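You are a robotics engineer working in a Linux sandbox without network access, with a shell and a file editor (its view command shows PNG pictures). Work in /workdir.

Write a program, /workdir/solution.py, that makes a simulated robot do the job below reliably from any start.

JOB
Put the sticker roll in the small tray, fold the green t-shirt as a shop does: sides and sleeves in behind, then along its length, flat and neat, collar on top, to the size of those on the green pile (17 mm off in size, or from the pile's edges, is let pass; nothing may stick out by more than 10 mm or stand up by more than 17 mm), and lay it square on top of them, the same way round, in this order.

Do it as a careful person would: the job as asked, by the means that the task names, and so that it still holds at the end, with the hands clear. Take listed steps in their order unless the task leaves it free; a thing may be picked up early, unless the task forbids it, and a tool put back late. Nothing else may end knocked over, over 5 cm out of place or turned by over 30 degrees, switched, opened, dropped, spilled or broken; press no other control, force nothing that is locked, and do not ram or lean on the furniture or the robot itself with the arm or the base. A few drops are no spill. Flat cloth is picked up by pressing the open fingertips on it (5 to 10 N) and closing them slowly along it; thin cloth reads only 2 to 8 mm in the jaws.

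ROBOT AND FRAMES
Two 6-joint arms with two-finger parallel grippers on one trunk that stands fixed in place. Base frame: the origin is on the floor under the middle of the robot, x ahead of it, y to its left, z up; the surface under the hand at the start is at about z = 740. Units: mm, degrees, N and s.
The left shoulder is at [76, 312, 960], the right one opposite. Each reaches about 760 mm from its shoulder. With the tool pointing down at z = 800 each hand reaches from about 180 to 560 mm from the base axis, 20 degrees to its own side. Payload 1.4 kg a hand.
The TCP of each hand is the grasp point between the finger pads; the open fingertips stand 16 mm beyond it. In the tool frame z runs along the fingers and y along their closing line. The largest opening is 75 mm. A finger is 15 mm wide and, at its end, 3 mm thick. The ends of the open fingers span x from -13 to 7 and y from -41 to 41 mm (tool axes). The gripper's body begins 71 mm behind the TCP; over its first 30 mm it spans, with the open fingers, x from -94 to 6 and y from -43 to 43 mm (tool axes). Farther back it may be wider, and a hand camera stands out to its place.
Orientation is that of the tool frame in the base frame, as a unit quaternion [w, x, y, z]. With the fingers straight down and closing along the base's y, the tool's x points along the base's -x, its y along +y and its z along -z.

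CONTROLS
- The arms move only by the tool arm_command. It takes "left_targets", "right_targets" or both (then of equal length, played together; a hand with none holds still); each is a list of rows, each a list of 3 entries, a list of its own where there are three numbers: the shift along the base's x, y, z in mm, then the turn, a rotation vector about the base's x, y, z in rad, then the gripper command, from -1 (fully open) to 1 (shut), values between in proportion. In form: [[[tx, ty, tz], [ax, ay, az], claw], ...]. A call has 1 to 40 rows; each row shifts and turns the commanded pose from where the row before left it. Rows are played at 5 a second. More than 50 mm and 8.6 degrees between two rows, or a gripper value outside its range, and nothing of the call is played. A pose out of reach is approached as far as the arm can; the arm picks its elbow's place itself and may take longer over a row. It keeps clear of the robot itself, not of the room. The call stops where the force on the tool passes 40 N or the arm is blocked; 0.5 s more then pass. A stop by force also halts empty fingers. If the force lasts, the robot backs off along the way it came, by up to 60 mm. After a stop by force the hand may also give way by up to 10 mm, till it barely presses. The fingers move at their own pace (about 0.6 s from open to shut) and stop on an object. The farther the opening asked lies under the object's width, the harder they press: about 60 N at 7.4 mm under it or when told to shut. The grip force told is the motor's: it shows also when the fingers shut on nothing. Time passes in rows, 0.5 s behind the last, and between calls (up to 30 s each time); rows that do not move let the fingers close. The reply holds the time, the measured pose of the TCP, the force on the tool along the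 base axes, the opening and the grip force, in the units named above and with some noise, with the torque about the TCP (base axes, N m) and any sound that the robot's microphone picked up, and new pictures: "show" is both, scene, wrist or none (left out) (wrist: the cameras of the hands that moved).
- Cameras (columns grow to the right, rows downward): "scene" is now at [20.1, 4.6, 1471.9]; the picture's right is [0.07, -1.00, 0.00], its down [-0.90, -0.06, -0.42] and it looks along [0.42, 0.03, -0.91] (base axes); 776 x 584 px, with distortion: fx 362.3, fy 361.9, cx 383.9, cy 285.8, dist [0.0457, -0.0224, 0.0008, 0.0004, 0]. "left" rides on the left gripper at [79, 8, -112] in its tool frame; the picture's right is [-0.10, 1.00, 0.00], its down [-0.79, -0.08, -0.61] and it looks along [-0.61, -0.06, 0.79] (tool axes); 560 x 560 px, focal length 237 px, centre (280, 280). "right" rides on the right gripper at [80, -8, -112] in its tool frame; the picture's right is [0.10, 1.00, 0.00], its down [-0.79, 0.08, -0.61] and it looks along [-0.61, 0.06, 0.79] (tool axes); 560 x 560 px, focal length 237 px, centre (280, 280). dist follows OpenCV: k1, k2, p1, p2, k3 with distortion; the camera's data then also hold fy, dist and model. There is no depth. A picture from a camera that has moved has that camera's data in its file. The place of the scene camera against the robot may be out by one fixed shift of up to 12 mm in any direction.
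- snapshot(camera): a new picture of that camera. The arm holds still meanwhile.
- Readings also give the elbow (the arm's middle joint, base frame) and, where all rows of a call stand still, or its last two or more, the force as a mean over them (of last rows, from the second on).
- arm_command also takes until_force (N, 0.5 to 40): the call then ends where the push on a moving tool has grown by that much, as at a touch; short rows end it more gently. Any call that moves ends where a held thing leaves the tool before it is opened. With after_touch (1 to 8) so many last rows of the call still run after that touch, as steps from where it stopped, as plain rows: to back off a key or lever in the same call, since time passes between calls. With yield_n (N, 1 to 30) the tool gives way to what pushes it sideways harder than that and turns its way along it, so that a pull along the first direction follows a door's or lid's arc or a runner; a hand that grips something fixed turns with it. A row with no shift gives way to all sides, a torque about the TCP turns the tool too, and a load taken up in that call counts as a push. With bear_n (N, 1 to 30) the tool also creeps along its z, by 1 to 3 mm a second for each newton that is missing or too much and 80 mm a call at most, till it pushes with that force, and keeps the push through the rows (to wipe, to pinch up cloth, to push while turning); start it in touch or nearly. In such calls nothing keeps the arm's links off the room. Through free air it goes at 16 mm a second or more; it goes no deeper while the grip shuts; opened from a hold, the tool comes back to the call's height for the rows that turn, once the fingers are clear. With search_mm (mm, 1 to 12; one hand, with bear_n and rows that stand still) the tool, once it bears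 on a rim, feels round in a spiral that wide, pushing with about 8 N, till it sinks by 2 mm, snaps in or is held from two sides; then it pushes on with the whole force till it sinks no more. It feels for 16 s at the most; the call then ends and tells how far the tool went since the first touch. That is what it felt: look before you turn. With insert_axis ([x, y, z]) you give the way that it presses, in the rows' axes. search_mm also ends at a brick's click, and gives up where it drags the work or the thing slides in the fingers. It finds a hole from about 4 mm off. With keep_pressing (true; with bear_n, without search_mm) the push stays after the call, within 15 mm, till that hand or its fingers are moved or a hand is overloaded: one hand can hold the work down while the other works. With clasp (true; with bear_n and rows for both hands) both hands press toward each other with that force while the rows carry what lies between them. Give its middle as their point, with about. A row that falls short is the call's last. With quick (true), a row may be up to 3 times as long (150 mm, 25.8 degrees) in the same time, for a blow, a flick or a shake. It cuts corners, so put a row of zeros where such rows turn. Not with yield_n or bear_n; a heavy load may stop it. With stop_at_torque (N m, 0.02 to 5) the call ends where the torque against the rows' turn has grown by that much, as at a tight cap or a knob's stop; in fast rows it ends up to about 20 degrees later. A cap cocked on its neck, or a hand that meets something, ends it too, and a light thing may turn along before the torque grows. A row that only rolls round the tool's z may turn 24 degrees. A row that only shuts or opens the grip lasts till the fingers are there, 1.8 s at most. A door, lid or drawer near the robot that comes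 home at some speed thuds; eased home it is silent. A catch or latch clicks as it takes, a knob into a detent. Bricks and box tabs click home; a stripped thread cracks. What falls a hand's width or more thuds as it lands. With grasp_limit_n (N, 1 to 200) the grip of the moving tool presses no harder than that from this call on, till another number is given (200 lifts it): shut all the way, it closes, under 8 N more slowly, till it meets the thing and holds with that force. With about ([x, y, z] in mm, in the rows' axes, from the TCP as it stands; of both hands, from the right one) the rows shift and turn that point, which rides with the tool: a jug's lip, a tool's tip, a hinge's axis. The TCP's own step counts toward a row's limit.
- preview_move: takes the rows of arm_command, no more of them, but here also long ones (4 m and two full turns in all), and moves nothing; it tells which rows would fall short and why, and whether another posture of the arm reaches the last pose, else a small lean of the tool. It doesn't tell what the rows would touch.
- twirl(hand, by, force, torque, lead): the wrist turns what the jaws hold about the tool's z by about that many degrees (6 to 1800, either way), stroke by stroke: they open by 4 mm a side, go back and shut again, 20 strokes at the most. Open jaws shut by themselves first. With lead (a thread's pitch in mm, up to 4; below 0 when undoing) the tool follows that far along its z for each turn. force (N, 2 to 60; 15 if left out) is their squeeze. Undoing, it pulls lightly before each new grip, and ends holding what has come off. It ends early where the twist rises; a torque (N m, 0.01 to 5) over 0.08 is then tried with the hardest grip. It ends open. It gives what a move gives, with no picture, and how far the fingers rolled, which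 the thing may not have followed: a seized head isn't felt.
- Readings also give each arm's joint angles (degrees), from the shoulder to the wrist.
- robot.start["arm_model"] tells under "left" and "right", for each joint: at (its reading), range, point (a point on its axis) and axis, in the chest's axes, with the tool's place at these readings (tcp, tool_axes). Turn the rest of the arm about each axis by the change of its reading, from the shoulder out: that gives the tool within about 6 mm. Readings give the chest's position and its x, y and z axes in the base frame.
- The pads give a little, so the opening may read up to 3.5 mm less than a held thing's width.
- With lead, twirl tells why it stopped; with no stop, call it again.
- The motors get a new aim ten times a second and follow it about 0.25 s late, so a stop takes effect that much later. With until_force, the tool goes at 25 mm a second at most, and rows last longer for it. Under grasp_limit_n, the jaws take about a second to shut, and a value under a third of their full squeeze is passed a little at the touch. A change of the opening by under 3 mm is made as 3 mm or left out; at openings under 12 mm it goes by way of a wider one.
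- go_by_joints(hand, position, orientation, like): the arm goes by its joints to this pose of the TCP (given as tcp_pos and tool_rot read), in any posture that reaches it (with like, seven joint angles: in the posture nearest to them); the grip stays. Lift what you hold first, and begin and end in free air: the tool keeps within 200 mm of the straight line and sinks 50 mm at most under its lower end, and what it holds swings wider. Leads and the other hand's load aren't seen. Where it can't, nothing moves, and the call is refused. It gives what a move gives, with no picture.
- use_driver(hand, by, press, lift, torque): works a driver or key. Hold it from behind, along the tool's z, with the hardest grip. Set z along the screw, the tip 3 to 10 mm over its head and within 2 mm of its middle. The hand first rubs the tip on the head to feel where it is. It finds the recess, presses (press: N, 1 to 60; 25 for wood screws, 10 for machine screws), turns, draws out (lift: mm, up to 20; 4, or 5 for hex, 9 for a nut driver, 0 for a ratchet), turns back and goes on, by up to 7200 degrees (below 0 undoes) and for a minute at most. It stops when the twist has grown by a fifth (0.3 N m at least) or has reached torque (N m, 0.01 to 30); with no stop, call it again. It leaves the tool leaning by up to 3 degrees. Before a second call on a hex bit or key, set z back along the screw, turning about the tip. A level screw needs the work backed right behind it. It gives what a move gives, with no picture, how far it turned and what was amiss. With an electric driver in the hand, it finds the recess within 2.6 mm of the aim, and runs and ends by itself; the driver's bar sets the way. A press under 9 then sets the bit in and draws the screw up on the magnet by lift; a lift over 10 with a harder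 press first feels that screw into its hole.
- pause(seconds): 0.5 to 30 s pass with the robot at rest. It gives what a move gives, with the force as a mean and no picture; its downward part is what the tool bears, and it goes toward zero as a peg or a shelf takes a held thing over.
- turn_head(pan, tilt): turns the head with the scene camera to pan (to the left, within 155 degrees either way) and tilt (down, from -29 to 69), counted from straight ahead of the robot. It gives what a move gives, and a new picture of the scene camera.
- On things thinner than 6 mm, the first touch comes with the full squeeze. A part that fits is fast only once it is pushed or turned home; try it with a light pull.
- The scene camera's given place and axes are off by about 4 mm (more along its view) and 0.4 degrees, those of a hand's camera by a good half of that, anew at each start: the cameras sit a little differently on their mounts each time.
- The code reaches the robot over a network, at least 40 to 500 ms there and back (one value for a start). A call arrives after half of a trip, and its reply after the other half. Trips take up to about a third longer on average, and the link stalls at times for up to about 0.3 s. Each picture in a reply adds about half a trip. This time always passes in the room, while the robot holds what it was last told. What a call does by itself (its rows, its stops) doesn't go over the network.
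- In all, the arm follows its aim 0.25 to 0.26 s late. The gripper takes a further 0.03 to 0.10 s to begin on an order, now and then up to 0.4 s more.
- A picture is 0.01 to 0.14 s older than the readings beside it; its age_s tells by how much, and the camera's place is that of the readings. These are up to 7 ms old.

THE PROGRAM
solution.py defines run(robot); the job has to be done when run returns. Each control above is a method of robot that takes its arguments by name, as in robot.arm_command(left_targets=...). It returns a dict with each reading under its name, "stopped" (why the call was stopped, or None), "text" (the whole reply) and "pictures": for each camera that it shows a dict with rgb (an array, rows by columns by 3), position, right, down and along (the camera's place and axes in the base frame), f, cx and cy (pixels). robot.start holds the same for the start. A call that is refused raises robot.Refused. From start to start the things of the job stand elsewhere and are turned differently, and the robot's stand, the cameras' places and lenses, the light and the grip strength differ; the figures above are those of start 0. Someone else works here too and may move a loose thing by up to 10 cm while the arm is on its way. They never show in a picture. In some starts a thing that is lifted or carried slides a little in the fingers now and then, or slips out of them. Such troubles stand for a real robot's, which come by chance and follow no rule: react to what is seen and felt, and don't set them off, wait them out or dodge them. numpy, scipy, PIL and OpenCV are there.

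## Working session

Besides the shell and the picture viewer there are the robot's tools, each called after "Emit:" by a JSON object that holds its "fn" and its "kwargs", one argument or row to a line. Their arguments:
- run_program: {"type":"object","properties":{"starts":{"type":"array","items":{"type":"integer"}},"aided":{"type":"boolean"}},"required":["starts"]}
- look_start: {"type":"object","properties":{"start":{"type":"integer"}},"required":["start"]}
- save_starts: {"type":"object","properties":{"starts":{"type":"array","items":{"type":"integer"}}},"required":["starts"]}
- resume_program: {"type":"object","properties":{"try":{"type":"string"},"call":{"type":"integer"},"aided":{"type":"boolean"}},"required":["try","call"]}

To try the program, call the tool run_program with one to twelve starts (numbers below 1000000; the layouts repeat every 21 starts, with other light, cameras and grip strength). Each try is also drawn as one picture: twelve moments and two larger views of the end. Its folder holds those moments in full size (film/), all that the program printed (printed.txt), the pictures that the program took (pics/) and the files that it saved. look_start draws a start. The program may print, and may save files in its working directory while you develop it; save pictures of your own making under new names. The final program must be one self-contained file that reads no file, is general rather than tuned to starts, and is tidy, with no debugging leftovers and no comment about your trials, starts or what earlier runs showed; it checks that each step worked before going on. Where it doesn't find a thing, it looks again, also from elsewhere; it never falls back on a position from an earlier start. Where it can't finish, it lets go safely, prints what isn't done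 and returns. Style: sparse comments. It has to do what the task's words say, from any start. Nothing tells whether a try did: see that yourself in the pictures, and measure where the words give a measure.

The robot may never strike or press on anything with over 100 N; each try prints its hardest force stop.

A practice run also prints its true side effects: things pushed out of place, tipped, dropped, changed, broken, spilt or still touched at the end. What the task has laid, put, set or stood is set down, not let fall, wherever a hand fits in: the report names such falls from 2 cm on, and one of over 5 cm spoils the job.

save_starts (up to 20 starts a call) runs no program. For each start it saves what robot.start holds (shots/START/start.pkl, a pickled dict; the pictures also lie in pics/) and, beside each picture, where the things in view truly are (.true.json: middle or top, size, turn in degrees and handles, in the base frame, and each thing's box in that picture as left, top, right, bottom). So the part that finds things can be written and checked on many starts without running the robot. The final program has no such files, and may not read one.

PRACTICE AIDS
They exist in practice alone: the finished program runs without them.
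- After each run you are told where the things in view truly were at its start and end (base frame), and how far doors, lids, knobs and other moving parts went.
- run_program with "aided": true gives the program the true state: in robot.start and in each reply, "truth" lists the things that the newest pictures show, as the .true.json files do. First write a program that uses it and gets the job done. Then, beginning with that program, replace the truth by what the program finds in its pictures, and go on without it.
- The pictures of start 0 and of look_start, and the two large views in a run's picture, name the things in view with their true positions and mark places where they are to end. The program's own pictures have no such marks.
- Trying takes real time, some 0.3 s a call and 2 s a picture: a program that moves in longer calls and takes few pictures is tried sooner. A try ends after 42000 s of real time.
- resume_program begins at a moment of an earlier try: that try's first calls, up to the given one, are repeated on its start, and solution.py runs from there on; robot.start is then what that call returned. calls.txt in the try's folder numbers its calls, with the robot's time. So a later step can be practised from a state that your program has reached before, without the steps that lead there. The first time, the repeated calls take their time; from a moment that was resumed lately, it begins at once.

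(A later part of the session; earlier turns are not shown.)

```bash
cd /workdir && cat src/d_cloth.py
```

```text
# ---------------------------------------------------------------- the side folds

P = dict(hem=172, shoulder=175, flare=0, skew=5, apart=48, lean=dict(left=44, right=22), far_lean=32, lay_roll=45, lay_z=18, lay_open=28,
         taut=0, cant=0, tuft=62, collar=230, dry=0, pat=8, cants=None)
PINCH_FORCE = 10.0


def raised(poses, height):
    return {s: (p + height * UP, R) for s, (p, R) in poses.items()}


def own_side(side, mm):
    return vec(0, mm * np.sign(SHOULDER[side][1]), 0)


def gather_up(arms, poses, opening, gather=np.zeros(3), press=True):
    """Sets the open fingertips down, closes them and lifts a little; the finger that stands toward `gather` stays in its place."""
    sides = list(poses)
    arms.move(raised(poses, 12), level=True, opening=opening, step=20)
    dbg_pics(arms, TAG[0] + '_around', sides, 2)
    above = {s: arms.pose(s) for s in sides}
    bent = {s: give(s, *above[s], PINCH_FORCE + 1 if press else 3) for s in sides}
    arms.nudge({s: at(poses[s][0], TABLE) - above[s][0] for s in sides}, [opening] * 2)
    arms.nudge({s: -bent[s] for s in sides}, [opening] * 3)
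    for s in sides * press:
        arms.touched(s, TABLE + 1.5)
    options = dict(bear_n=PINCH_FORCE, insert_axis=[0, 0, -1]) if press else {}
    arms.nudge({s: gather * (opening / 2 - 2) + 0.01 * UP for s in sides}, [*np.linspace(opening, 12, 8)[1:], 0], **options)
    dbg('CLOSED', [(arms.pose(s)[0] - poses[s][0] - gather * (opening / 2 - 2)).round().tolist() for s in sides])
    if arms.now['stopped']:
        bent = {s: 0 * bent[s] for s in sides}
    arms.nudge({s: bent[s] + np.r_[8 * gather + 22 * UP, 0, 0, 0] for s in sides}, [0] * 4)
    dbg_pics(arms, TAG[0] + '_held', sides, 2)
    for s in sides * press:
        arms.recall(s)
    dbg('PINCH', TAG[0], [([s], arms.width(s)) for s in sides])


def pinch(arms, poses, shirt, opening, least, gather=np.zeros(3), looks=(50, 24)):
    """Takes the cloth with both hands, steering by their cameras; `least` is the thickness of its front and back together."""
    if np.linalg.norm(poses['left'][0] - poses['right'][0]) < 250:
        arms.travel({s: (p + own_side(s, 110) + 140 * UP, R) for s, (p, R) in poses.items()}, opening=opening)
    arms.travel(raised(poses, looks[0] + 25), opening=opening)
    for height in looks:
        arms.move(raised(poses, height), step=25, rest=1, level=True, show='both')
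        if vacated(arms.now['pictures']['scene'], shirt.mask, shirt.z):
            raise Missed('the shirt has been moved')
        for s in SIDES:
            arms.locate(s, lambda *view: fit_outline(*view, shirt.field, shirt.z, shirt.z > CLOTH))
            if shirt.z > CLOTH:
                arms.locate(s, lambda *view: shirt.print.fit(*view, 2.5))
    for attempt in range(3):
        gather_up(arms, poses, opening, gather)
        poses = {s: pose for s, pose in poses.items() if arms.width(s) < least}
        if not poses or attempt == 2:
            break
        opening = min(opening + 8, 74)
        arms.fingers(list(poses), [opening])
    check_hold(arms, Missed)


def check_hold(arms, failure=Failed):
    for s in SIDES:
        if arms.width(s) < 1:
            raise failure(f'the {s} hand does not hold the cloth')


def fold_side(arms, shirt, sign, t_hem, t_top, goal=None):
    """Lifts the fold line till the side hangs free and lays it down with the side underneath.
    With a goal (the line's end at the hem, and its heading) the whole shirt is lifted and laid there."""
    hem, top = SIDES[::-sign]
    places = {hem: shirt.point(24, t_hem), top: shirt.point(shirt.top_at(t_top) - 17, t_top)}
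    u = unit(places[top] - places[hem])
    out = np.cross(UP, u) * sign
    poses = arms.fit(places, {hem: tool(heading(-u), -12), top: tool(heading(-u), 15 if goal else 25)}, level=True, spare=12)[0]
    dbg('fold', sign, {s: p.round() for s, p in places.items()}, dbg_lean(poses))
    pinch(arms, poses, shirt, 34, 2.0 if goal else 2.7, -out)
    middle = (places[hem] + places[top]) / 2
    reach = np.linalg.norm(places[top] - middle) + 4
    shift, turn = (goal[0] + way(goal[1]) * (reach + 24) - middle, wrap(goal[1] - heading(u))) if goal else (np.zeros(3), 0)

    def centre(inward, height, moved=1.0):
        return at(middle + shift * moved - spin(UP * np.radians(turn * moved)) @ out * inward, TABLE + height)

    def line(place, turned, roll=0.0, flare=0.0):
        Q = spin(UP * np.radians(turn * turned))
        lean = spin(np.cross(UP, Q @ out) * np.radians(roll))
        return {hem: place - Q @ u * reach, top: place + Q @ (u * reach + out * flare)}, {s: lean @ Q @ poses[s][1] for s in SIDES}

    if goal:
        a, b = centre(200, 345, 0), centre(295, 345)
        up = [line(centre(inward, height, 0), 0) for inward, height in ((70, 90), (115, 140), (160, 200))]
        arms.carry(up + [line(a + (b - a) * f, f) for f in (0, 0.25, 0.5, 0.75, 1)], step=32, rest=2)
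        down = (280, 255, 0, 0), (216, 191, 6, 0), (152, 127, 12, 0), (110, 65, 25, 0), (60, 22, 25, 0), (15, 13, 25, 0)
    else:
        arms.carry([line(centre(inward, height), 1) for inward, height in ((65, 75), (105, 120), (150, 167), (190, 175))], step=25, rest=3)
        down = (135, 126, 15, 0), (80, 78, 15, 0), (34, 37, 15, P['flare'] / 2), (7, 13, 15, P['flare'])
    dbg_pics(arms, TAG[0] + '_top', level=2)
    check_hold(arms)
    arms.carry([line(centre(inward, height), 1, roll, flare) for inward, height, roll, flare in down], step=20)
    dbg_pics(arms, TAG[0] + '_down', SIDES, 2)
    arms.fingers(SIDES, [30] * 2)
    arms.move({s: (tip + 50 * unit(UP - R[:, 2]), R) for s in SIDES for tip, R in [arms.pose(s)]}, step=25)


def see_shirt(arms, along=None, z=CLOTH):
    def find(cam):
        layout = Layout(cam, z)
        return Shirt(layout, layout.nearest(vec(450, 50)), along)

    return arms.look(find)


def check_width(shirt, low, high):
    for s in (30, 120, 210):
        if not low < shirt.edge_at(s, 1) - shirt.edge_at(s, -1) < high or shirt.length < 390:
            raise Failed('a side of the shirt did not go under as it should')


def fold_first_side(arms):
    """Folds one side under and lays the shirt with its collar away from the robot; gives the shirt as it lay open."""
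    TAG[0] = 'a'
    shirt = see_shirt(arms)
    hem = vec(232, -35, CLOTH)
    while hem[0] < 300 and sample(shirt.table, hem[None] + (11, 95, 0))[0] > -32:
        hem += (3, -4, 0)
    fold_side(arms, shirt, -1, -P['hem'] / 2, -7 - P['shoulder'] / 2, (hem - 97 * way(98), 8))
    return shirt


def fold_second_side(arms):
    TAG[0] = 'b'
    shirt = see_shirt(arms, way(8))
    dbg_strip(arms, shirt, 'one')
    check_width(shirt, 205, 295)
    fold_side(arms, shirt, 1, shirt.edge_at(40, -1) + P['hem'], shirt.edge_at(370, -1) + P['shoulder'] + 9)


# ---------------------------------------------------------------- the pile

def see_pile(arms, near, z=PILE_TOP - 4):
    pile = arms.look(lambda cam: Stack(cam, near, z))
    keep_off(arms, pile)
    return pile


def push_pile(arms, pile, shift):
    """Slides the pile sideways with two fingertips at its lowest shirt."""
    across = pile.v * np.sign(shift @ pile.v)
    along = unit(shift)
    R = tool(heading(across), -14)
    touch = at(pile.middle - along * (PILE_WIDTH / 2 + 5) / (along @ across), TABLE + 8)
    start = touch - 28 * across
    del arms.blocks['pile']
    arms.travel({'right': (start + 140 * UP, R)}, opening=75, rest=1, show='both')
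    if vacated(arms.now['pictures']['scene'], pile.mask, pile.middle[2]):
        raise Missed('the pile has been moved')
    if pile.middle[2] < PILE_TOP:
        arms.locate('right', lambda *view: pile.print.fit(*view, 2.5))
    arms.trace('right', [start + 40 * UP, start], R, step=25, level=True)
    arms.trace('right', [touch, touch + shift / 2, touch + shift], R, step=12, level=True)
    dbg_pics(arms, 'push%d' % (across[1] > 0), ['right'])
    arms.trace('right', [start + shift, start + shift + 140 * UP], R, step=30)


def pile_shift(pile, strip):
    """The push that brings the pile within easy reach of the left hand and leaves it clear of the shirt."""
    along = way(heading(pile.v) + np.clip(wrap(heading(vec(400, -255, 0) - pile.middle) - heading(pile.v)), -16, 16))
    for far in range(0, 400, 5):
        middle = pile.middle + far * along
        gap = min(-strip.half - strip.local(middle + pile.v * PILE_WIDTH / 2 + pile.u * k * PILE_LENGTH / 2)[1] for k in (-1, 1))
        if gap < 40 or np.linalg.norm((middle + 122 * pile.u + 48 * pile.v - SHOULDER['left'])[:2]) < 690:
            break
    return far * along


class Hold:
    """Both hands' hold on the strip, from its two sides, along the line of the last fold."""

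    def __init__(self, arms, strip):
        s = strip.length - P['collar']
        edges = strip.edge_at(s, 1), strip.edge_at(s, -1)
        self.arms, self.v = arms, way(heading(strip.v) - P['skew'])
        self.middle, self.half = strip.point(s, np.mean(edges), TABLE), (edges[0] - edges[1]) / 2
        self.outward = {'left': self.v, 'right': -self.v}
        self.apart = np.clip(P['apart'], self.half - 44, self.half - 28)
        self.taken = self.grips(self.apart, 3)

    def grips(self, apart, height):
        tips = {s: self.middle + self.outward[s] * apart + height * UP for s in SIDES}
        return self.arms.fit(tips, {s: tool(heading(self.outward[s]), P['lean'][s]) for s in SIDES}, level=True, firm=vec(5, 1, 5))[0]

    def turn_to(self, pile):
        return wrap(heading(pile.v) - heading(self.v))

    def station(self, centre, turn=0.0, roll=0.0, cant=0.0):
        Q = spin(UP * np.radians(turn)) @ spin(-self.v * np.radians(roll))
        apart = self.apart + P['taut'] - 0.5 * P['tuft'] * np.radians(cant)
        return ({s: centre + Q @ self.outward[s] * apart for s in SIDES},
                {s: Q @ spin(np.cross(UP, self.outward[s]) * np.radians(cant)) @ self.taken[s][1] for s in SIDES})

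    def take(self, strip):
        """Pinches up a ridge, then grips it afresh at its foot, through all the layers."""
        arms = self.arms
        pinch(arms, self.grips(self.half - 26, 3), strip, 60, 2.5, looks=(90, 45))
        arms.move(self.grips(self.half - 26, 34), step=15, rest=1, level=True)
        dbg_pics(arms, 'c_tent', SIDES, 2)
        TAG[0] = 'd'
        deep = self.grips(self.apart, 3)
        arms.fingers(SIDES, [72])
        gather_up(arms, deep, 72, press=False)
        check_hold(arms)
        self.taken = {s: arms.pose(s) for s in SIDES}


def fold_end(pile):
    """Where the fingertips are when the shirt lies on the pile."""
    return at(pile.middle - pile.u * (111 - P['tuft']), PILE_TOP + P['lay_z'])


def sight_pile(arms, hold, pile):
    """Calibrates the empty hands on the pile's print, in the posture in which they will lay the shirt."""
    high, low = (hold.station(fold_end(pile) + height * UP, hold.turn_to(pile), roll) for height, roll in ((110, 18), (45, 35)))
    arms.travel({s: (high[0][s] + own_side(s, 60) + 10 * UP, high[1][s]) for s in SIDES}, opening=70)
    for station in high, low:
        arms.carry([station], rest=1, show='both')
        if not vacated(arms.now['pictures']['scene'], pile.mask, pile.middle[2]):
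            for s in SIDES:
                arms.locate(s, lambda *view: pile.print.fit(*view, 1.5))
    arms.carry([high])
    arms.move({s: (high[0][s] + own_side(s, 90) + 10 * UP, arms.pose(s)[1]) for s in SIDES})


def lay_on_pile(arms, hold, pile, shirt):
    """Lifts the strip by its middle and lays both halves down on the pile, the collar's on top; does it over till it lies square."""
    hang = P['collar'] - P['tuft'] - 4
    high, cant = at(hold.middle, PILE_TOP + hang + 12), P['cant']
    arms.carry([hold.station(hold.middle + 60 * UP), hold.station(hold.middle + 140 * UP, cant=cant), hold.station(high, cant=cant)], step=24, show='scene')
    dbg_truth(arms, 'hang')
    dbg_pics(arms, 'd_hang', ['scene'])
    check_hold(arms)
    if vacated(arms.now['pictures']['scene'], pile.mask, pile.middle[2]):
        dbg('VACATED')
        pile = Stack(arms.now['pictures']['scene'], pile.middle)
        keep_off(arms, pile)
    far, turn = at(pile.middle + 124 * pile.u, high[2]), hold.turn_to(pile)
    arms.carry([hold.station(high + (far - high) * f, turn * f, P['far_lean'] * f, cant) for f in (0.25, 0.5, 0.75, 1)], step=22, turn=6, rest=3)
    touch, swing, forward = far - 24 * UP, 0.0, 0.0

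    def lay(f, higher=0.0):
        tips, wanted = hold.station(touch + (fold_end(pile) - touch) * f + forward * pile.u + higher * UP, turn, P['far_lean'] + (P['lay_roll'] - P['far_lean']) * f, cant)
        Q, pivot = spin(UP * swing), pile.middle - 130 * pile.u
        return {s: pivot + Q @ (p - pivot) for s, p in tips.items()}, {s: Q @ R for s, R in wanted.items()}

    for attempt, slack in enumerate((5, 7, 9, 100)):
        arms.carry([lay(f) for f in (0, 0.15, 0.3, 0.5, 0.7, 0.85, 1)], step=20, show='scene')
        dbg_packet(arms, pile, 'down')
        dbg_pics(arms, 'd_down%d' % attempt, ['scene'])
        cam = arms.now['pictures']['scene']
        right, left = shoulders_on(cam, pile)
        ahead, aside = collar_on(cam, pile, shirt) - PILE_LENGTH / 2 - 1, (right + left) / 2
        dbg('LAY', round(ahead), round(aside), 'W%d' % round(left - right), 'c%g' % cant)
        if P['cants']:
            cant = P['cants'].pop(0)
        elif abs(aside) < slack and -slack < ahead < 20 + slack:
            break
        check_hold(arms)
        arms.carry([lay(f) for f in (0.85, 0.7, 0.5, 0.3, 0.15, 0)] + [lay(0, 30)], step=24)
        swing -= 0.8 * aside / 220
        forward += 6 - ahead
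        arms.carry([lay(0, 30)], step=15, rest=2)
    if ahead > 3:
        forward -= ahead
        arms.carry([lay(1)], step=10)
    arms.fingers(SIDES, [P['lay_open']] * 2)
    now, away = {s: arms.pose(s) for s in SIDES}, {'left': pile.v, 'right': -pile.v}
    arms.carry([({s: now[s][0] + d * away[s] + h * UP for s in SIDES}, {s: now[s][1] for s in SIDES}) for d, h in ((35, 2), (70, 4), (85, 70))], step=20)
    return pile


def fold_onto_pile(arms, near, shirt):
    TAG[0] = 'c'
    strip, pile = see_shirt(arms, way(8), CLOTH + 5), see_pile(arms, near)
    dbg_strip(arms, strip, 'strip')
    check_width(strip, 135, 225)
    shift = pile_shift(pile, strip)
    if np.linalg.norm(shift) > 12:
        push_pile(arms, pile, shift)
        pile = see_pile(arms, pile.middle + shift)
        dbg('PUSH', shift.round(), (pile.middle - near).round(), round(heading(pile.u)))
    dbg('FRAME', *pile.middle[:2], heading(pile.u))
    hold = Hold(arms, strip)
    sight_pile(arms, hold, pile)
    hold.take(strip)
    return lay_on_pile(arms, hold, pile, shirt)


def pat_down(arms, pile):
    R = tool(heading(-pile.v))
    spots = [at(pile.middle + s * pile.u + t * pile.v, PILE_TOP) for t in (70, -70) for s in (-65, -35, 45)]
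    arms.travel({'right': (spots[0] + 110 * UP, R)}, opening=60)
    for spot in spots:
        arms.trace('right', [spot + 45 * UP, spot + 6 * UP], R, step=25, level=True)
        bent = give('right', *arms.pose('right'), P['pat'])
        arms.nudge({'right': -bent}, [60] * 3)
        arms.nudge({'right': bent + np.r_[42 * UP, 0, 0, 0]}, [60] * 3)
    arms.trace('right', [spots[-1] + 110 * UP], R)


def push_back(arms, near, home):
    """Slides the pile, with the shirt on it, back to where it stood."""
    for _ in range(3):
        pile = see_pile(arms, near, PILE_TOP + 12)
        s, t = pile.local(home)
        dbg('BACK', round(s), round(t), round(heading(pile.u)), round(pile.width), round(pile.length))
        if np.hypot(s, t) < 25 or abs(t) < 12:
            break
        shift = t * pile.v + np.clip(s, -abs(t) / 2, abs(t) / 2) * pile.u
        push_pile(arms, pile, shift)
        near = pile.middle + shift
        TAG[0] = 'g'
    if np.hypot(s, t) > 45:
        raise Failed('the pile is not back in its place')
```

```bash
cd /workdir && cat src/a_geo.py src/dbg.py src/e_run.py
```

```text
import math
import re

import cv2
import numpy as np
from scipy import ndimage as ndi
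from scipy.optimize import least_squares
from scipy.spatial.transform import Rotation

SIDES = ('left', 'right')
UP = np.array([0.0, 0.0, 1.0])
TABLE = 740.0
CLOTH = TABLE + 3
TIP = 16.0
PILE_LENGTH, PILE_WIDTH, PILE_TOP = 229.0, 189.0, TABLE + 42
SHOULDER = {'left': np.array([60.0, 300.0, 960.0]), 'right': np.array([60.0, -300.0, 960.0])}
FRICTION = np.radians([0.28, 0.62, 0.57, 0.45, 0.43, 0.37])


class Failed(Exception):
    pass


class Missed(Failed):
    """A step was broken off before it had changed anything, and can be begun anew."""


# ---------------------------------------------------------------- geometry

def vec(*a):
    return np.array(a, float)


def unit(v):
    return np.asarray(v, float) / np.linalg.norm(v)


def at(p, z):
    return vec(p[0], p[1], z)


def way(deg):
    return vec(np.cos(np.radians(deg)), np.sin(np.radians(deg)), 0)


def heading(v):
    return float(np.degrees(np.arctan2(v[1], v[0])))


def wrap(deg, period=360.0):
    return (deg + period / 2) % period - period / 2


def spin(rotvec):
    return cv2.Rodrigues(np.asarray(rotvec, float))[0]


def tool(towards, pitch=0.0, roll=0.0):
    """Fingers down, camera side at heading `towards`. Pitch leans the wrist to the camera side,
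    roll tips the hand about that heading."""
    x = way(towards)
    down = np.stack([x, np.cross(-UP, x), -UP], 1)
    return spin(x * np.radians(roll)) @ down @ spin([0, -np.radians(pitch), 0])


def turn_between(R, R0):
    return cv2.Rodrigues(R @ R0.T)[0].ravel()


def as_read(tip, R, error):
    return tip - error[:3], spin(-error[3:]) @ R


# Balls that stand for fingers, gripper, wrist, forearm and camera.
RADII = vec(20, 32, 40, 42, 38, 40, 41, 38, 55, 42, 42, 42, 42, 18)


def arm_shape(side, tip, R):
    """Room left to each limit of the arm, about in degrees, and the middles of its balls."""
    x, z = R[:, 0], R[:, 2]
    wrist = tip - 44 * x - (166.3 + TIP) * z
    w = wrist - SHOULDER[side]
    r = math.hypot(w[0], w[1])
    e, n = vec(w[0] / r, w[1] / r, 0), vec(-w[1] / r, w[0] / r, 0)
    pitch = math.atan2(z @ e, -z[2])
    f, o = e * math.sin(pitch) - UP * math.cos(pitch), e * math.cos(pitch) + UP * math.sin(pitch)
    roll = math.atan2(o @ R[:, 1], -o @ x)
    r, h = r - 74 * math.sin(pitch) - 20, w[2] + 74 * math.cos(pitch)
    span = math.hypot(r, h)
    bend = math.acos(max(-1, min(1, (span ** 2 - 264.0 ** 2 - 252.2 ** 2) / (2 * 264.0 * 252.2))))
    shoulder = math.atan2(r, h) - math.atan2(252.2 * math.sin(bend), 264.0 + 252.2 * math.cos(bend))
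    room = vec((514 - span) / 1.5, 158 - math.degrees(bend), 88 - abs(166.2 - math.degrees(pitch + shoulder + bend)),
               75 - abs(math.degrees(math.asin(z @ n))), 120 - abs(math.degrees(roll)), 85 - abs(heading(e)))
    knuckle, back = wrist - 74 * f, -(e * math.sin(shoulder + bend) + UP * math.cos(shoulder + bend))
    balls = [wrist + 42 * x + 165 * z, wrist + 30 * x + 122 * z, wrist + 22 * x + 82 * z, wrist - 22 * x + 82 * z, wrist + 38 * z,
             wrist, wrist + 61 * o + 5 * f, wrist + 55 * o - 40 * f, knuckle, *(knuckle + d * back for d in (60, 120, 180, 240)),
             wrist + 123 * x + 54 * z]
    return room, np.array(balls)


def joint_motions(side, tip, R):
    """Shift and turn of the fingertips for one radian of each joint."""
    balls = arm_shape(side, tip, R)[1]
    wrist, knuckle = balls[5], balls[8]
    e = unit(at(wrist - SHOULDER[side], 0))
    n = np.cross(UP, e)
    joints = [(UP, SHOULDER[side]), (n, SHOULDER[side] + 20 * e), (n, knuckle + 252.2 * unit(balls[9] - knuckle)),
              (n, knuckle), (np.cross(n, unit(wrist - knuckle)), wrist), (R[:, 2], wrist)]
    return np.array([np.r_[np.cross(axis, tip - p), axis] for axis, p in joints]).T


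def give(side, tip, R, force):
    """Shift and turn by which the soft joints give way when the fingertips press down with this force."""
    J = joint_motions(side, tip, R)
    torque = J[2] * force / 1000
    return J @ (np.repeat([0.011, 0.06], 3) * np.sign(torque) * np.maximum(np.abs(torque) - 0.3, 0))


class Calibration:
    """Estimates, from the hand cameras' views, how the fingertips truly lie against their readings:
    an offset at each joint and camera mount, and a shift, turn and scale of the scene camera's map."""

    def __init__(self):
        arm = [1.5, 1.5, 1.5, 2, 2, 2] + [2] * 3 + [0.3] * 3
        self.normal = np.diag(1 / vec(*arm, *arm, 8, 8, 3, 0.4, 0.8, 0.3, 0.3) ** 2)
        self.evidence = np.zeros(31)
        self.state = np.zeros(31)

    def design(self, side, tip, R, mount):
        A, i, lever = np.zeros((6, 31)), 12 * SIDES.index(side), tip - vec(420, -50, TABLE)
        A[:, i:i + 6] = np.radians(joint_motions(side, tip, R))
        if mount:
            A[:3, i + 6:i + 9], A[3:, i + 9:i + 12] = R, np.radians(R)
        A[:3, 24:27], A[:3, 28] = np.eye(3), lever / 100
        A[:, [27, 29, 30]] = np.radians([np.r_[np.cross(axis, lever), axis] for axis in (UP, way(0), way(90))]).T
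        return A

    def error(self, side, tip, R, mount=False):
        return self.design(side, tip, R, mount) @ self.state

    def add(self, side, tip, R, M, y, mount=True):
        """Takes in equations M @ error = y of unit spread."""
        A = M @ self.design(side, tip, R, mount)
        slack = np.diag(np.repeat([1.5, np.radians(0.4)], 3) ** 2)
        weighted = A.T @ np.linalg.inv(np.eye(len(M)) + M @ slack @ M.T)
        self.normal += weighted @ A
        self.evidence += weighted @ y
        self.state = np.linalg.solve(self.normal, self.evidence)


def shortfalls(poses, errors, blocks, spare):
    """How far the poses come short of room at the joints, the table, the blocks on it, the robot's own deck and each other."""
    short, both = [], []
    for side, (tip, R) in poses.items():
        room, c = arm_shape(side, *as_read(tip, R, errors[side]))
        deck = np.hypot(np.maximum(c[:, 0] - 168, 0), np.maximum(c[:, 2] - 862, 0)) - RADII
        above = (c[:, 2] + errors[side][2] - RADII - TABLE)[2:]
        short += [spare - room, spare - deck / 1.5, (10 + spare - above) / 2]
        true = tip + (c - tip + errors[side][:3]) @ spin(errors[side][3:]).T
        both.append([c, true])
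        for top, u, length, width in blocks:
            d = true[2:] - top
            outside = np.maximum([np.abs(d @ u) - length / 2, np.abs(d @ np.cross(UP, u)) - width / 2, d[:, 2]], 0)
            short.append(spare + 2 - (np.linalg.norm(outside, axis=0) - RADII[2:]) / 1.5)
    if len(both) == 2:
        gaps = np.min([np.linalg.norm(a[:, None] - b, axis=2) for a, b in zip(*both)], 0) - RADII[:, None] - RADII
        short.append(spare + 2 - gaps[1:].ravel() / 1.5)
    return np.maximum(np.concatenate(short), 0)


def fit_hands(tips, wanted, errors, blocks, before=None, level=False, spare=8.0, firm=1.0):
    """Orientations near the wanted ones that the arms can take, and what is still lacking.
    With level, the two fingertips of a hand stay at one height; firm weighs the turns about the tool's axes."""
    sides = list(tips)
    before = before or wanted

    def poses(x):
        return {s: (tips[s], spin(np.radians(x[3 * i:3 * i + 3])) @ before[s]) for i, s in enumerate(sides)}

    def cost(x):
        p = poses(x - 100)
        off = [firm * np.degrees(turn_between(p[s][1], wanted[s]) @ wanted[s]) for s in sides]
        return np.concatenate(off + [0.3 * (x - 100), 8 * shortfalls(p, errors, blocks, spare), [1000 * level * p[s][1][2, 1] for s in sides]])

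    best = poses(least_squares(cost, np.full(3 * len(sides), 100.0), diff_step=1e-4, ftol=1e-3, max_nfev=30).x - 100)
    return best, shortfalls(best, errors, blocks, 0).max()


def project(cam, P):
    d = np.asarray(P, np.float32) - np.float32(cam['position'])
    z = np.maximum(d @ np.float32(cam['along']), 1.0)
    x, y = d @ np.float32(cam['right']) / z, d @ np.float32(cam['down']) / z
    if cam.get('dist') is not None:
        k1, k2, p1, p2, k3 = map(float, cam['dist'])
        r = np.minimum(x * x + y * y, 2.5)
        s = 1 + r * (k1 + r * (k2 + r * k3))
        x, y = x * s + 2 * p1 * x * y + p2 * (r + 2 * x * x), y * s + p1 * (r + 2 * y * y) + 2 * p2 * x * y
    return np.stack([cam['f'] * x + cam['cx'], cam.get('fy', cam['f']) * y + cam['cy']], -1).astype(np.float32)


def rays(cam, uv):
    uv = np.asarray(uv, float).reshape(-1, 1, 2)
    K = np.array([[cam['f'], 0, cam['cx']], [0, cam.get('fy', cam['f']), cam['cy']], [0, 0, 1]], float)
    dist = np.zeros(5) if cam.get('dist') is None else np.asarray(cam['dist'], float)
    xy = cv2.undistortPoints(uv, K, dist).reshape(-1, 2)
    return xy[:, :1] * cam['right'] + xy[:, 1:] * cam['down'] + cam['along']


def onto(origin, directions, z):
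    return origin + directions * ((z - origin[2]) / np.minimum(directions[:, 2], -1e-3))[:, None]


import time as _time, pickle as _pickle
_T0 = _time.time()
_LOG = open('log.txt', 'w')


def dbg(*a):
    print(*a, file=_LOG, flush=True)


def dbg_state(arms, rows, options):
    r = arms.now
    arms.calls = getattr(arms, 'calls', 0) + 1
    dbg(' t%.1f w%.0f n%d' % (r['time_s'], _time.time() - _T0, len(next(iter(rows.values())))), *['%s %s F%s w%.1f' % (s[0].upper(), arms.pose(s)[0].round().astype(int).tolist(), np.round(r.get(s + '_mean force', r[s + '_contact_force'])).astype(int).tolist(), r[s + '_gripper_width']) for s in rows], dbg_lean({s: arms.pose(s) for s in rows}), r['stopped'] or '', [l[:150] for l in r['text'].split('\n') if 'short' in l or 'sound' in l or 'heard' in l] or '')


def dbg_truth(arms, tag):
    for t in arms.now.get('truth', []):
        if t['name'] == 'green t-shirt':
            dbg('TRUTH', tag, 'top', t['top_z'], 'c', t['centre'], 'own', np.array(t['own_corners']).astype(int).tolist(), 'neck', t['neck'], 'corners', np.array(t['corners'])[:, :2].astype(int).tolist())


def dbg_pic(name, cam):
    if 'rgb' in cam:
        cv2.imwrite(name + '.png', cam['rgb'][:, :, ::-1])
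        import json
        json.dump({k: np.asarray(v).tolist() for k, v in cam.items() if k != 'rgb'}, open(name + '.json', 'w'))


LEVEL = [1]


def dbg_no_roll(arms):
    scene = arms.look(Scene)
    keep_off(arms, scene.pile, scene.tray)
    return scene


def dbg_pics(arms, name, cams=('left', 'right', 'scene'), level=1):
    for c in cams if level <= LEVEL[0] else ():
        dbg_pic(name + '_' + c, arms.now['pictures'].get(c) or arms.picture(c))

_LAYOUTS = [[449, 51], [427, -12], [405, 5], [415, 85], [439, 47], [435, 8], [444, 15], [416, 119], [455, 59], [422, -74], [417, 49], [438, -67], [437, 29], [421, 31], [487, -137], [447, 44], [419, 39], [438, 66], [412, 42], [427, 90]]


def dbg_layout(robot):
    for t in robot.start.get('truth', []):
        if t['name'] == 'green t-shirt':
            return int(np.argmin(np.linalg.norm(np.array(_LAYOUTS) - t['centre'][:2], axis=1)))
    return -1



def dbg_strip(arms, sh, tag):
    I = lambda a: np.round(a).astype(int).tolist()
    extra = ''
    for t in arms.robot.snapshot(camera='scene').get('truth', arms.now.get('truth', [])):
        if t['name'] == 'green t-shirt':
            extra = 'own %s neck %s top %s' % ([I(sh.local(c)) for c in t['own_corners']], I(sh.local(t['neck'])), t['top_z'])
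    dbg('STRIP', tag, 'at', I(sh.point(225, 0)[:2]), round(heading(sh.u)), [I([sh.edge_at(s, -1), sh.edge_at(s, 1)]) for s in (30, 120, 210, 300, 380)], 'spot', I(sh.local(sh.spot)), 'len', round(sh.length), extra)


def dbg_end(arms, tag):
    I = lambda a: np.round(a).astype(int).tolist()
    if tag == 'h' and TAG[0] != 'g':
        return
    arms.park()
    TAG[0] = tag
    r = arms.robot.snapshot(camera='scene')
    dbg_pic('end_' + tag, r['pictures']['scene'])
    T = r.get('truth', arms.now.get('truth', []))
    piles = [t for t in T if t['name'].startswith('folded')]
    if not piles:
        return dbg('END no truth')
    p = max(piles, key=lambda t: t['centre'][2])
    h = wrap(p['yaw'] + 90)
    loc = lambda c: I([(at(c, 0) - at(p['centre'], 0)) @ way(h), (at(c, 0) - at(p['centre'], 0)) @ way(h + 90)])
    for t in T:
        if t['name'] == 'green t-shirt':
            dbg('END top', t['top_z'], sorted([loc(c) for c in t['corners']], key=lambda c: (c[0] > 0, c[1])), 'own', [loc(c) for c in t['own_corners']], 'neck', loc(t['neck']), 'centre', loc(t['centre']), tag, 'pile', I(p['centre'][:2]), round(h))


def dbg_lean(poses):
    return [(s[0], round(heading(R[:, 0])), round(np.degrees(np.arcsin(-R[2, 0]))), round(np.degrees(np.arcsin(R[2, 1])))) for s, (_, R) in poses.items()]


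def dbg_fake(shirt, x, y, half):
    import copy
    f = copy.copy(shirt)
    f.origin, f.u, f.v = vec(x, y, 0), way(8), way(98)
    f.half = half
    f.edge_at = lambda s, sign, reach=12: sign * half
    f.top_at = lambda t: 428
    return f

TAG = ['']


def dbg_sides(arms, pile):
    m = pile.middle
    arms.travel({'right': (at(m - 150 * pile.v, 900), tool(heading(-pile.v), 30))}, opening=75)
    arms.move({'right': (at(m - 150 * pile.v, 790), tool(heading(-pile.v), 45))}, show='wrist', rest=1)
    dbg_pics(arms, 'side', ['right'])
    arms.park(['right'])
    arms.travel({'left': (at(m + 170 * pile.v - 60 * pile.u, 900), tool(heading(pile.v) + 20, 30))}, opening=75)
    arms.move({'left': (at(m + 160 * pile.v - 60 * pile.u, 790), tool(heading(pile.v) + 20, 45))}, show='wrist', rest=1)
    dbg_pics(arms, 'side', ['left'])
    arms.park(['left'])


def dbg_off(poses, wanted):
    off = {s[0]: np.degrees(R.T @ turn_between(R, wanted[s])).round().astype(int).tolist() for s, (_, R) in poses.items()}
    if TAG[0] == 'd' and max(max(map(abs, o)) for o in off.values()) > 2:
        dbg('    off', off, [p.round().astype(int).tolist() for p, _ in poses.values()])


def dbg_packet(arms, pile, tag):
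    I = lambda a: np.round(a).astype(int).tolist()
    loc = lambda c: I([(at(c, 0) - at(pile.middle, 0)) @ pile.u, (at(c, 0) - at(pile.middle, 0)) @ pile.v])
    for t in arms.now.get('truth', []):
        if t['name'] == 'green t-shirt':
            dbg('PACK', tag, 'top', t['top_z'], sorted([loc(c) for c in t['corners']], key=lambda c: (c[0] > 0, c[1])), 'own', [loc(c) for c in t['own_corners']], 'neck', loc(t['neck']))


def dbg_roll(arms, tag):
    dbg('RT', tag, [(t['name'][:7], t['centre'], t['tilt']) for t in arms.now.get('truth', []) if t['name'] in ('sticker roll', 'small tray')])


# ---------------------------------------------------------------- the job

def persist(step, arms, *args):
    for _ in range(3):
        try:
            return step(arms, *args)
        except Missed as e:
            print(f'Trying again: {e}.')
            arms.set_down()
    return step(arms, *args)


def run(robot):
    dbg_setup(robot)
    arms = Arms(robot)
    to_do = ['putting the roll in the tray', 'folding the sides in', 'folding the shirt onto the pile', 'smoothing it and putting the pile back']
    try:
        home = stow_roll(arms).pile.middle
        to_do.pop(0)
        shirt = persist(fold_first_side, arms)
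        persist(fold_second_side, arms)
        to_do.pop(0)
        pile = persist(fold_onto_pile, arms, home, shirt)
        to_do.pop(0)
        arms.park()
        dbg_end(arms, 'e')
        pat_down(arms, pile)
        dbg_end(arms, 'f')
        persist(push_back, arms, pile.middle, home)
        dbg_end(arms, 'h')
    except (Failed, robot.Refused) as e:
        print(f'Stopped: {e}. Not done: {", ".join(to_do)}.')
        arms.set_down()
```

```bash
cd /workdir && cat src/b_see.py
```

```text
# ---------------------------------------------------------------- seeing

GRID = vec(120, -760)
GRID_SHAPE = (760, 1420)


def top_view(cam, z, corner=GRID, shape=GRID_SHAPE):
    """The picture as it falls on the level plane at z, 1 mm a pixel; rows are x, columns y."""
    P = np.empty((*shape, 3), np.float32)
    P[..., 0] = corner[0] + np.arange(shape[0])[:, None]
    P[..., 1] = corner[1] + np.arange(shape[1])
    P[..., 2] = z
    uv = project(cam, P)
    return cv2.remap(np.ascontiguousarray(cam['rgb']), uv[..., 0], uv[..., 1], cv2.INTER_CUBIC)


def disc(r):
    return cv2.getStructuringElement(cv2.MORPH_ELLIPSE, (2 * r + 1, 2 * r + 1))


def grow(mask, r):
    op = cv2.dilate if r > 0 else cv2.erode
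    return op(mask.astype(np.uint8), disc(abs(r))).astype(bool)


def opened(mask, r):
    return grow(grow(mask, -r), r)


def filled(mask):
    out = np.zeros(mask.shape, np.uint8)
    cv2.drawContours(out, cv2.findContours(mask.astype(np.uint8), cv2.RETR_EXTERNAL, cv2.CHAIN_APPROX_NONE)[0], -1, 1, -1)
    return out.astype(bool)


def hull(mask):
    return cv2.fillConvexPoly(np.zeros(mask.shape, np.uint8), cv2.convexHull(cv2.findNonZero(mask.astype(np.uint8))), 1).astype(bool)


def blobs(mask, least):
    n, labels, stats, _ = cv2.connectedComponentsWithStats(mask.astype(np.uint8), connectivity=4)
    order = sorted(range(1, n), key=lambda i: -stats[i, cv2.CC_STAT_AREA])
    return [labels == i for i in order if stats[i, cv2.CC_STAT_AREA] >= least]


def largest(mask, least, name):
    found = blobs(mask, least)
    if not found:
        raise Failed(f'{name} does not show')
    return filled(found[0])


def points(mask):
    return np.argwhere(mask) + GRID


def outline(mask):
    return points(mask & ~grow(mask, -1))


class Colours:
    def __init__(self, rgb, blur=0.7):
        r, g, b = cv2.split(cv2.GaussianBlur(rgb.astype(np.float32), (0, 0), blur))
        self.light = (r + g + b) / 3
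        self.hue = (g - r) / (g + r + 20)
        self.green = (self.hue > 0.09) & (g > 1.04 * b)
        self.wood = (self.hue < -0.075) & (r > 1.25 * b) & (g < 0.84 * r)
        self.gold = (g - b) * ((g > 0.8 * r) & (r > 0.85 * g))
        self.blue = (b > 1.17 * r + 5) & (b > g)

    def cloth(self):
        """Green cloth, its edge taken half way between its colour and the table's."""
        core = opened(self.green, 2)
        if core.sum() < 200:
            return core
        around = grow(core, 12) & self.wood
        outside = np.median(self.hue[around]) if around.any() else -0.15
        return grow(core, 3) & (self.hue > (np.median(self.hue[core]) + outside) / 2) & (core | grow(self.wood, 6))


class Layout:
    """The green things on the table, from a picture of the scene camera."""

    def __init__(self, cam, z=CLOTH):
        self.cam = cam
        self.z = z
        self.rgb = top_view(cam, z)
        self.colours = Colours(self.rgb, 1.0)
        green = filled(self.colours.cloth())
        near_wood = grow(opened(self.colours.wood, 3), 8)
        self.parts = []
        for core in blobs(opened(green, 8), 12000):
            part = green & grow(core, 14)
            if (near_wood & part & ~grow(part, -1)).sum() > 250:
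                self.parts.append(part)

    def nearest(self, p):
        if not self.parts:
            raise Failed('no green cloth is in view')
        return min(self.parts, key=lambda m: np.linalg.norm(points(m)[::20].mean(0) - p[:2]))

    def table(self):
        """Distance field of the table's top."""
        top = grow(grow(self.colours.wood | self.colours.green, 5), -5)
        return distance_field(largest(opened(top, 10), 100000, 'the table'))

    def emblem(self, part):
        """Middle of the yellow spot on the chest, if it shows."""
        gold = self.colours.gold * grow(hull(part), -10) * ~grow(self.colours.wood, 3)
        smooth = cv2.GaussianBlur(gold, (0, 0), 7)
        dbg('  emblem %.0f' % smooth.max())
        if smooth.max() < 24:
            return None
        return points(grow(smooth > 0.9 * smooth.max(), 18) & (gold > 0.6 * smooth.max())).mean(0)


def vacated(cam, mask, z):
    """Whether bare table shows where this cloth was lying."""
    colours = Colours(top_view(cam, z))
    table = colours.wood & grow(mask, 60)
    bare = table & (colours.light > 0.6 * np.median(colours.light[table])) & (colours.hue < 0.7 * np.median(colours.hue[table]))
    dbg('  bare', (opened(bare, 2) & grow(mask, -8)).sum())
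    return (opened(bare, 2) & grow(mask, -8)).sum() > 1200


def distance_field(mask):
    m = mask.astype(np.uint8)
    d = cv2.distanceTransform(1 - m, cv2.DIST_L2, 5) - cv2.distanceTransform(m, cv2.DIST_L2, 5)
    return cv2.GaussianBlur(d - 0.5 * np.sign(d), (0, 0), 1.5)


def sample(field, P):
    return ndi.map_coordinates(field, (P[:, :2] - GRID).T, output=float, order=1, mode='nearest')


def cloth_edge(cam):
    """Pixels where green cloth borders on the table."""
    c = Colours(cam['rgb'])
    cloth = c.cloth()
    edge = cloth & ~grow(cloth, -1) & grow(opened(c.wood, 2), 4)
    edge[:3], edge[-3:], edge[:, :3], edge[:, -3:] = False, False, False, False
    v, u = np.nonzero(edge)
    gv, gu = np.gradient(cv2.GaussianBlur(cloth.astype(np.float32), (0, 0), 1.5))
    n = np.stack([gu[v, u], gv[v, u]], 1)
    return np.stack([u, v], 1) - 0.5 * n / (np.linalg.norm(n, axis=1, keepdims=True) + 1e-9)


def moved(cam, pivot, x):
    R = spin(x[3:])
    return dict(cam, position=pivot + x[:3] + R @ (cam['position'] - pivot), **{k: R @ cam[k] for k in ('right', 'down', 'along')})


def fit_outline(cam, pivot, guess, field, z, thick):
    """The hand's error that lays its camera's cloth edges on the known outline, as equations M @ error = y."""
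    uv = cloth_edge(cam)
    view = rays(cam, uv[::max(1, len(uv) // 900)]) if len(uv) > 100 else None
    scale = np.repeat([10.0, np.radians(3)], 3)

    def ground(x):
        eye = moved(cam, pivot, x)['position']
        P = onto(eye, view @ spin(x[3:]).T, z)
        return P, P - eye

    x = np.array(guess, float)
    for gate in (28, 12, 5) if view is not None else ():
        P, sight = ground(x)
        far = np.linalg.norm(sight, axis=1)
        use = (np.abs(sample(field, P)) < gate * np.maximum(1, far / 300)) & (far < 480)
        if thick:
            # Seen across the cloth, a thick edge hides the table behind it.
            use &= sample(field, P + 4 * sight / -sight[:, 2:]) - sample(field, P) < 1.5
        if use.sum() < 80:
            return None
        weight = 1 / np.maximum(1, (far[use] / 220) ** 2)
        fit = least_squares(lambda y: np.r_[sample(field, ground((y - 10) * scale)[0][use]) * weight, 0.5 * gate * (y - 10 - guess / scale)],
                            x / scale + 10, diff_step=1e-3, loss='cauchy', f_scale=gate / 4, max_nfev=20)
        x = (fit.x - 10) * scale
    if view is None:
        return None
    misfit = np.median(np.abs(fit.fun[:-6]))
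    dbg('  outline', x[:3].round(1), np.degrees(x[3:]).round(1), 'step', (x - guess)[:3].round(1), 'n', use.sum(), 'misfit %.2f' % misfit)
    if misfit > 1.5 or np.abs((x - guess) / scale).max() > 3.2:
        return None
    M = np.linalg.qr(fit.jac[:-6] / scale, mode='r') / (20 if thick else 5)
    return M, M @ x


class Print:
    """The print on a shirt, as the scene camera sees it on the plane at z."""

    def __init__(self, cam, part, z):
        red = top_view(cam, z)[..., 0].astype(np.float32)
        inner = grow(part, -12)
        ink = inner & (red > np.median(red[inner]) + 50)
        if ink.sum() < 300:
            raise Failed('the print on a shirt does not show')
        near = grow(ink, 14) & inner
        cells = np.argwhere(near)
        (i0, j0), (i1, j1) = cells.min(0), cells.max(0) + 1
        self.patch = np.where(near, red, np.median(red[inner]))[i0:i1, j0:j1].astype(np.float32)
        self.corner = GRID + (i0, j0)
        self.middle = at(points(ink).mean(0), z)

    def offset(self, cam, reach):
        """How far from its known place the print appears in this picture, if it shows."""
        shape = np.add(self.patch.shape, 2 * reach)
        red = top_view(cam, self.middle[2], self.corner - reach, shape)[..., 0].astype(np.float32)
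        score = cv2.matchTemplate(red, self.patch, cv2.TM_CCOEFF_NORMED)
        best = np.unravel_index(score.argmax(), score.shape)
        dbg('  print', np.subtract(best, reach), 'score %.2f' % score.max())
        if score.max() < 0.7:
            return None
        return at(np.subtract(ndi.center_of_mass(np.maximum(score - score.max() + 0.05, 0)), reach), 0)

    def fit(self, cam, pivot, guess, sigma):
        """The line of sight to the print, as equations M @ error = y."""
        cam = moved(cam, pivot, guess)
        offset = self.offset(cam, 35)
        if offset is None:
            return None
        sight = unit(self.middle - cam['position'])
        across = (np.eye(3) - np.outer(sight, sight)) / sigma
        M = across @ np.c_[np.eye(3), np.cross(np.eye(3), self.middle - pivot).T]
        return M, M @ guess - across @ offset


def fit_line(s, t):
    """t = a + b s, without heed to strays."""
    if len(s) < 20:
        raise Failed('an edge of the cloth does not show')
    keep = np.ones(len(s), bool)
    for _ in range(4):
        b, a = np.polyfit(s[keep], t[keep], 1)
        err = np.abs(t - a - b * s)
        keep = err < max(1.5, 2.5 * np.median(err))
    return a, b


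class Shirt:
    """Frame on the lying shirt: s runs from the hem to the collar, t across, to the left of that."""

    def __init__(self, layout, part, along=None):
        self.mask, self.table = part, layout.table()
        self.field, self.z = distance_field(part), layout.z
        self.print = Print(layout.cam, part, layout.z)
        edge = outline(part)
        self.spot = layout.emblem(part)
        if self.spot is None:
            raise Failed("the shirt's print does not show")
        middle = points(part)[::10].mean(0)
        angle = heading(self.spot - middle) if along is None else heading(along)
        # The hem and the sides of the lower body give the direction.
        lower = edge[(edge - middle) @ way(angle)[:2] < 20]
        tries = angle + np.arange(-25, 25, 0.5)
        angle = max(tries, key=lambda a: sum((np.bincount(((lower @ way(a + k)[:2] + 2000) / 3).astype(int)) ** 2).sum()
                                             for k in (0, 90)))
        for _ in range(2):
            self.u = way(angle)
            self.v = way(angle + 90)
            s, t = (edge - middle) @ self.u[:2], (edge - middle) @ self.v[:2]
            start, self.length = np.percentile(s, 2), s.max()
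            body = (s > start + 15) & (s < start + 0.5 * (self.length - start))
            mid = (t[body].min() + t[body].max()) / 2
            lines = [fit_line(s[body & half], t[body & half]) for half in (t < mid, t > mid)]
            angle += np.degrees(np.mean([b for _, b in lines]))
        hem = np.median(s[(s < start + 15) & (np.abs(t - mid) < 70)])
        centre = np.mean([a + b * hem for a, b in lines])
        self.origin = at(middle, 0) + self.u * hem + self.v * centre
        self.length -= hem
        self.s, self.t = s - hem, t - centre
        self.half = (lines[1][0] - lines[0][0] + (lines[1][1] - lines[0][1]) * (hem + 100)) / 2

    def point(self, s, t, z=CLOTH):
        return at(self.origin + self.u * s + self.v * t, z)

    def local(self, p):
        d = at(p, 0) - self.origin
        return d @ self.u, d @ self.v

    def edge_at(self, s, sign, reach=12):
        """t of the right (sign -1) or left (+1) edge at s."""
        t = self.t[np.abs(self.s - s) < reach] * sign
        return sign * np.median(t[t > t.max() - 12])

    def top_at(self, t):
        return self.s[np.abs(self.t - t) < 3].max()


class Stack:
    """The uppermost folded shirt of a pile: middle, direction of the collar, width and length."""

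    def __init__(self, cam, near, z=PILE_TOP - 4):
        layout = Layout(cam, z)
        part = layout.nearest(near)
        self.whole = part
        light = layout.colours.light
        bright = part & (light > 0.76 * np.median(light[part & layout.colours.green]))
        self.mask = largest(opened(bright, 5), 5000, 'the top of the pile')
        self.print = Print(cam, self.mask, z)
        self.spot = layout.emblem(self.mask)
        if self.spot is None:
            raise Failed('the print on the pile does not show')
        white = points(grow(self.mask, -8) & (layout.colours.hue < 0.06))
        white = white[np.abs(np.linalg.norm(white - self.spot, axis=1) - 67) < 43]
        if len(white) < 300:
            raise Failed('the lettering on the pile does not show')
        edge = outline(self.mask)
        angle = heading(self.spot - white.mean(0))
        angle = max(angle + np.arange(-25, 25, 0.5), key=lambda a: sum(
            (np.bincount(((edge @ way(a + k)[:2] + 2000) / 5).astype(int)) ** 2).sum() for k in (0, 90)))
        middle = edge.mean(0)
        for _ in range(2):
            self.u, self.v = way(angle), way(angle + 90)
            s, t = (edge - middle) @ self.u[:2], (edge - middle) @ self.v[:2]
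            body = (s > s.min() + 25) & (s < s.max() - 50)
            sides = [fit_line(s[body & half], t[body & half]) for half in (t < 0, t > 0)]
            foot = (s < s.min() + 25) & (np.abs(t) < 65)
            fold = fit_line(t[foot], s[foot])
            angle += np.degrees(sides[0][1] + sides[1][1] - fold[1]) / 3
        self.width = sides[1][0] - sides[0][0]
        self.length = s.max() - fold[0]
        if abs(self.width - PILE_WIDTH) > 50 or abs(self.length - PILE_LENGTH) > 50:
            raise Failed('the outline of the pile does not show')
        self.middle = at(middle, z) + self.u * ((s.max() + fold[0]) / 2 + 4) + self.v * ((sides[0][0] + sides[1][0]) / 2 + 2)

    def local(self, p):
        d = p[..., :2] - self.middle[:2]
        return d @ self.u[:2], d @ self.v[:2]


def skyline(s, t):
    """The farthest s for each millimetre of t from -150 to 150."""
    line = np.full(301, -200.0)
    np.maximum.at(line, np.clip(np.round(t).astype(int), -150, 150) + 150, s)
    return line


def collar_on(cam, pile, shirt):
    """How far from the pile's middle the collar of the shirt on it ends."""
    chest = Layout(cam, pile.middle[2] + 24)
    spot = chest.emblem(chest.nearest(pile.middle))
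    if spot is None:
        raise Failed("the shirt's print does not show on the pile")
    spot = pile.local(spot)
    end = spot[0] + shirt.length - shirt.local(shirt.spot)[0]
    layout = Layout(cam, pile.middle[2] + 8)
    seen = skyline(*pile.local(points(layout.nearest(pile.middle))))
    under = skyline(*pile.local(onto(cam['position'], np.insert(points(pile.whole), 2, pile.middle[2], 1) - cam['position'], layout.z)))
    d = points(shirt.mask) - shirt.origin[:2]
    own = skyline(d @ shirt.u[:2] - shirt.length, d @ shirt.v[:2])[80:221]

    def misfit(place):
        s, t = place
        span = slice(80 + t, 221 + t)
        return np.minimum(np.abs(np.maximum(own + s - np.arange(-70, 71) * t / 200, under[span]) - seen[span]), 10).mean() + ((s - end) / 25) ** 2 + ((t - 1.4 * spot[1]) / 30) ** 2

    s, t = min(((end + s, t) for s in range(-20, 21, 2) for t in range(-70, 71, 2)), key=misfit)
    return (end - 8 + s) / 2


def shoulders_on(cam, pile):
    """Right and left edge of the uppermost layer near the collar, in the pile's frame."""
    s, t = np.mgrid[20:100, -150:151]
    uv = project(cam, at(pile.middle, PILE_TOP + 15) + s[..., None] * pile.u + t[..., None] * pile.v)
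    colours = Colours(cv2.remap(np.ascontiguousarray(cam['rgb']), uv[..., 0], uv[..., 1], cv2.INTER_CUBIC), 1.0)
    cloth = colours.cloth()[25:60]
    if cloth.mean() < 0.3:
        raise Failed('the shirt does not show on the pile')
    # The camera sees the left edge from its side, where it lies in shade.
    lit = cloth & (colours.light[25:60] > 0.8 * np.median(colours.light[colours.green]))
    return np.percentile(-49 - np.argmin(cloth[:, 100::-1], 1), 10), np.percentile(55 + np.argmin(lit[:, 200:], 1), 60)
```

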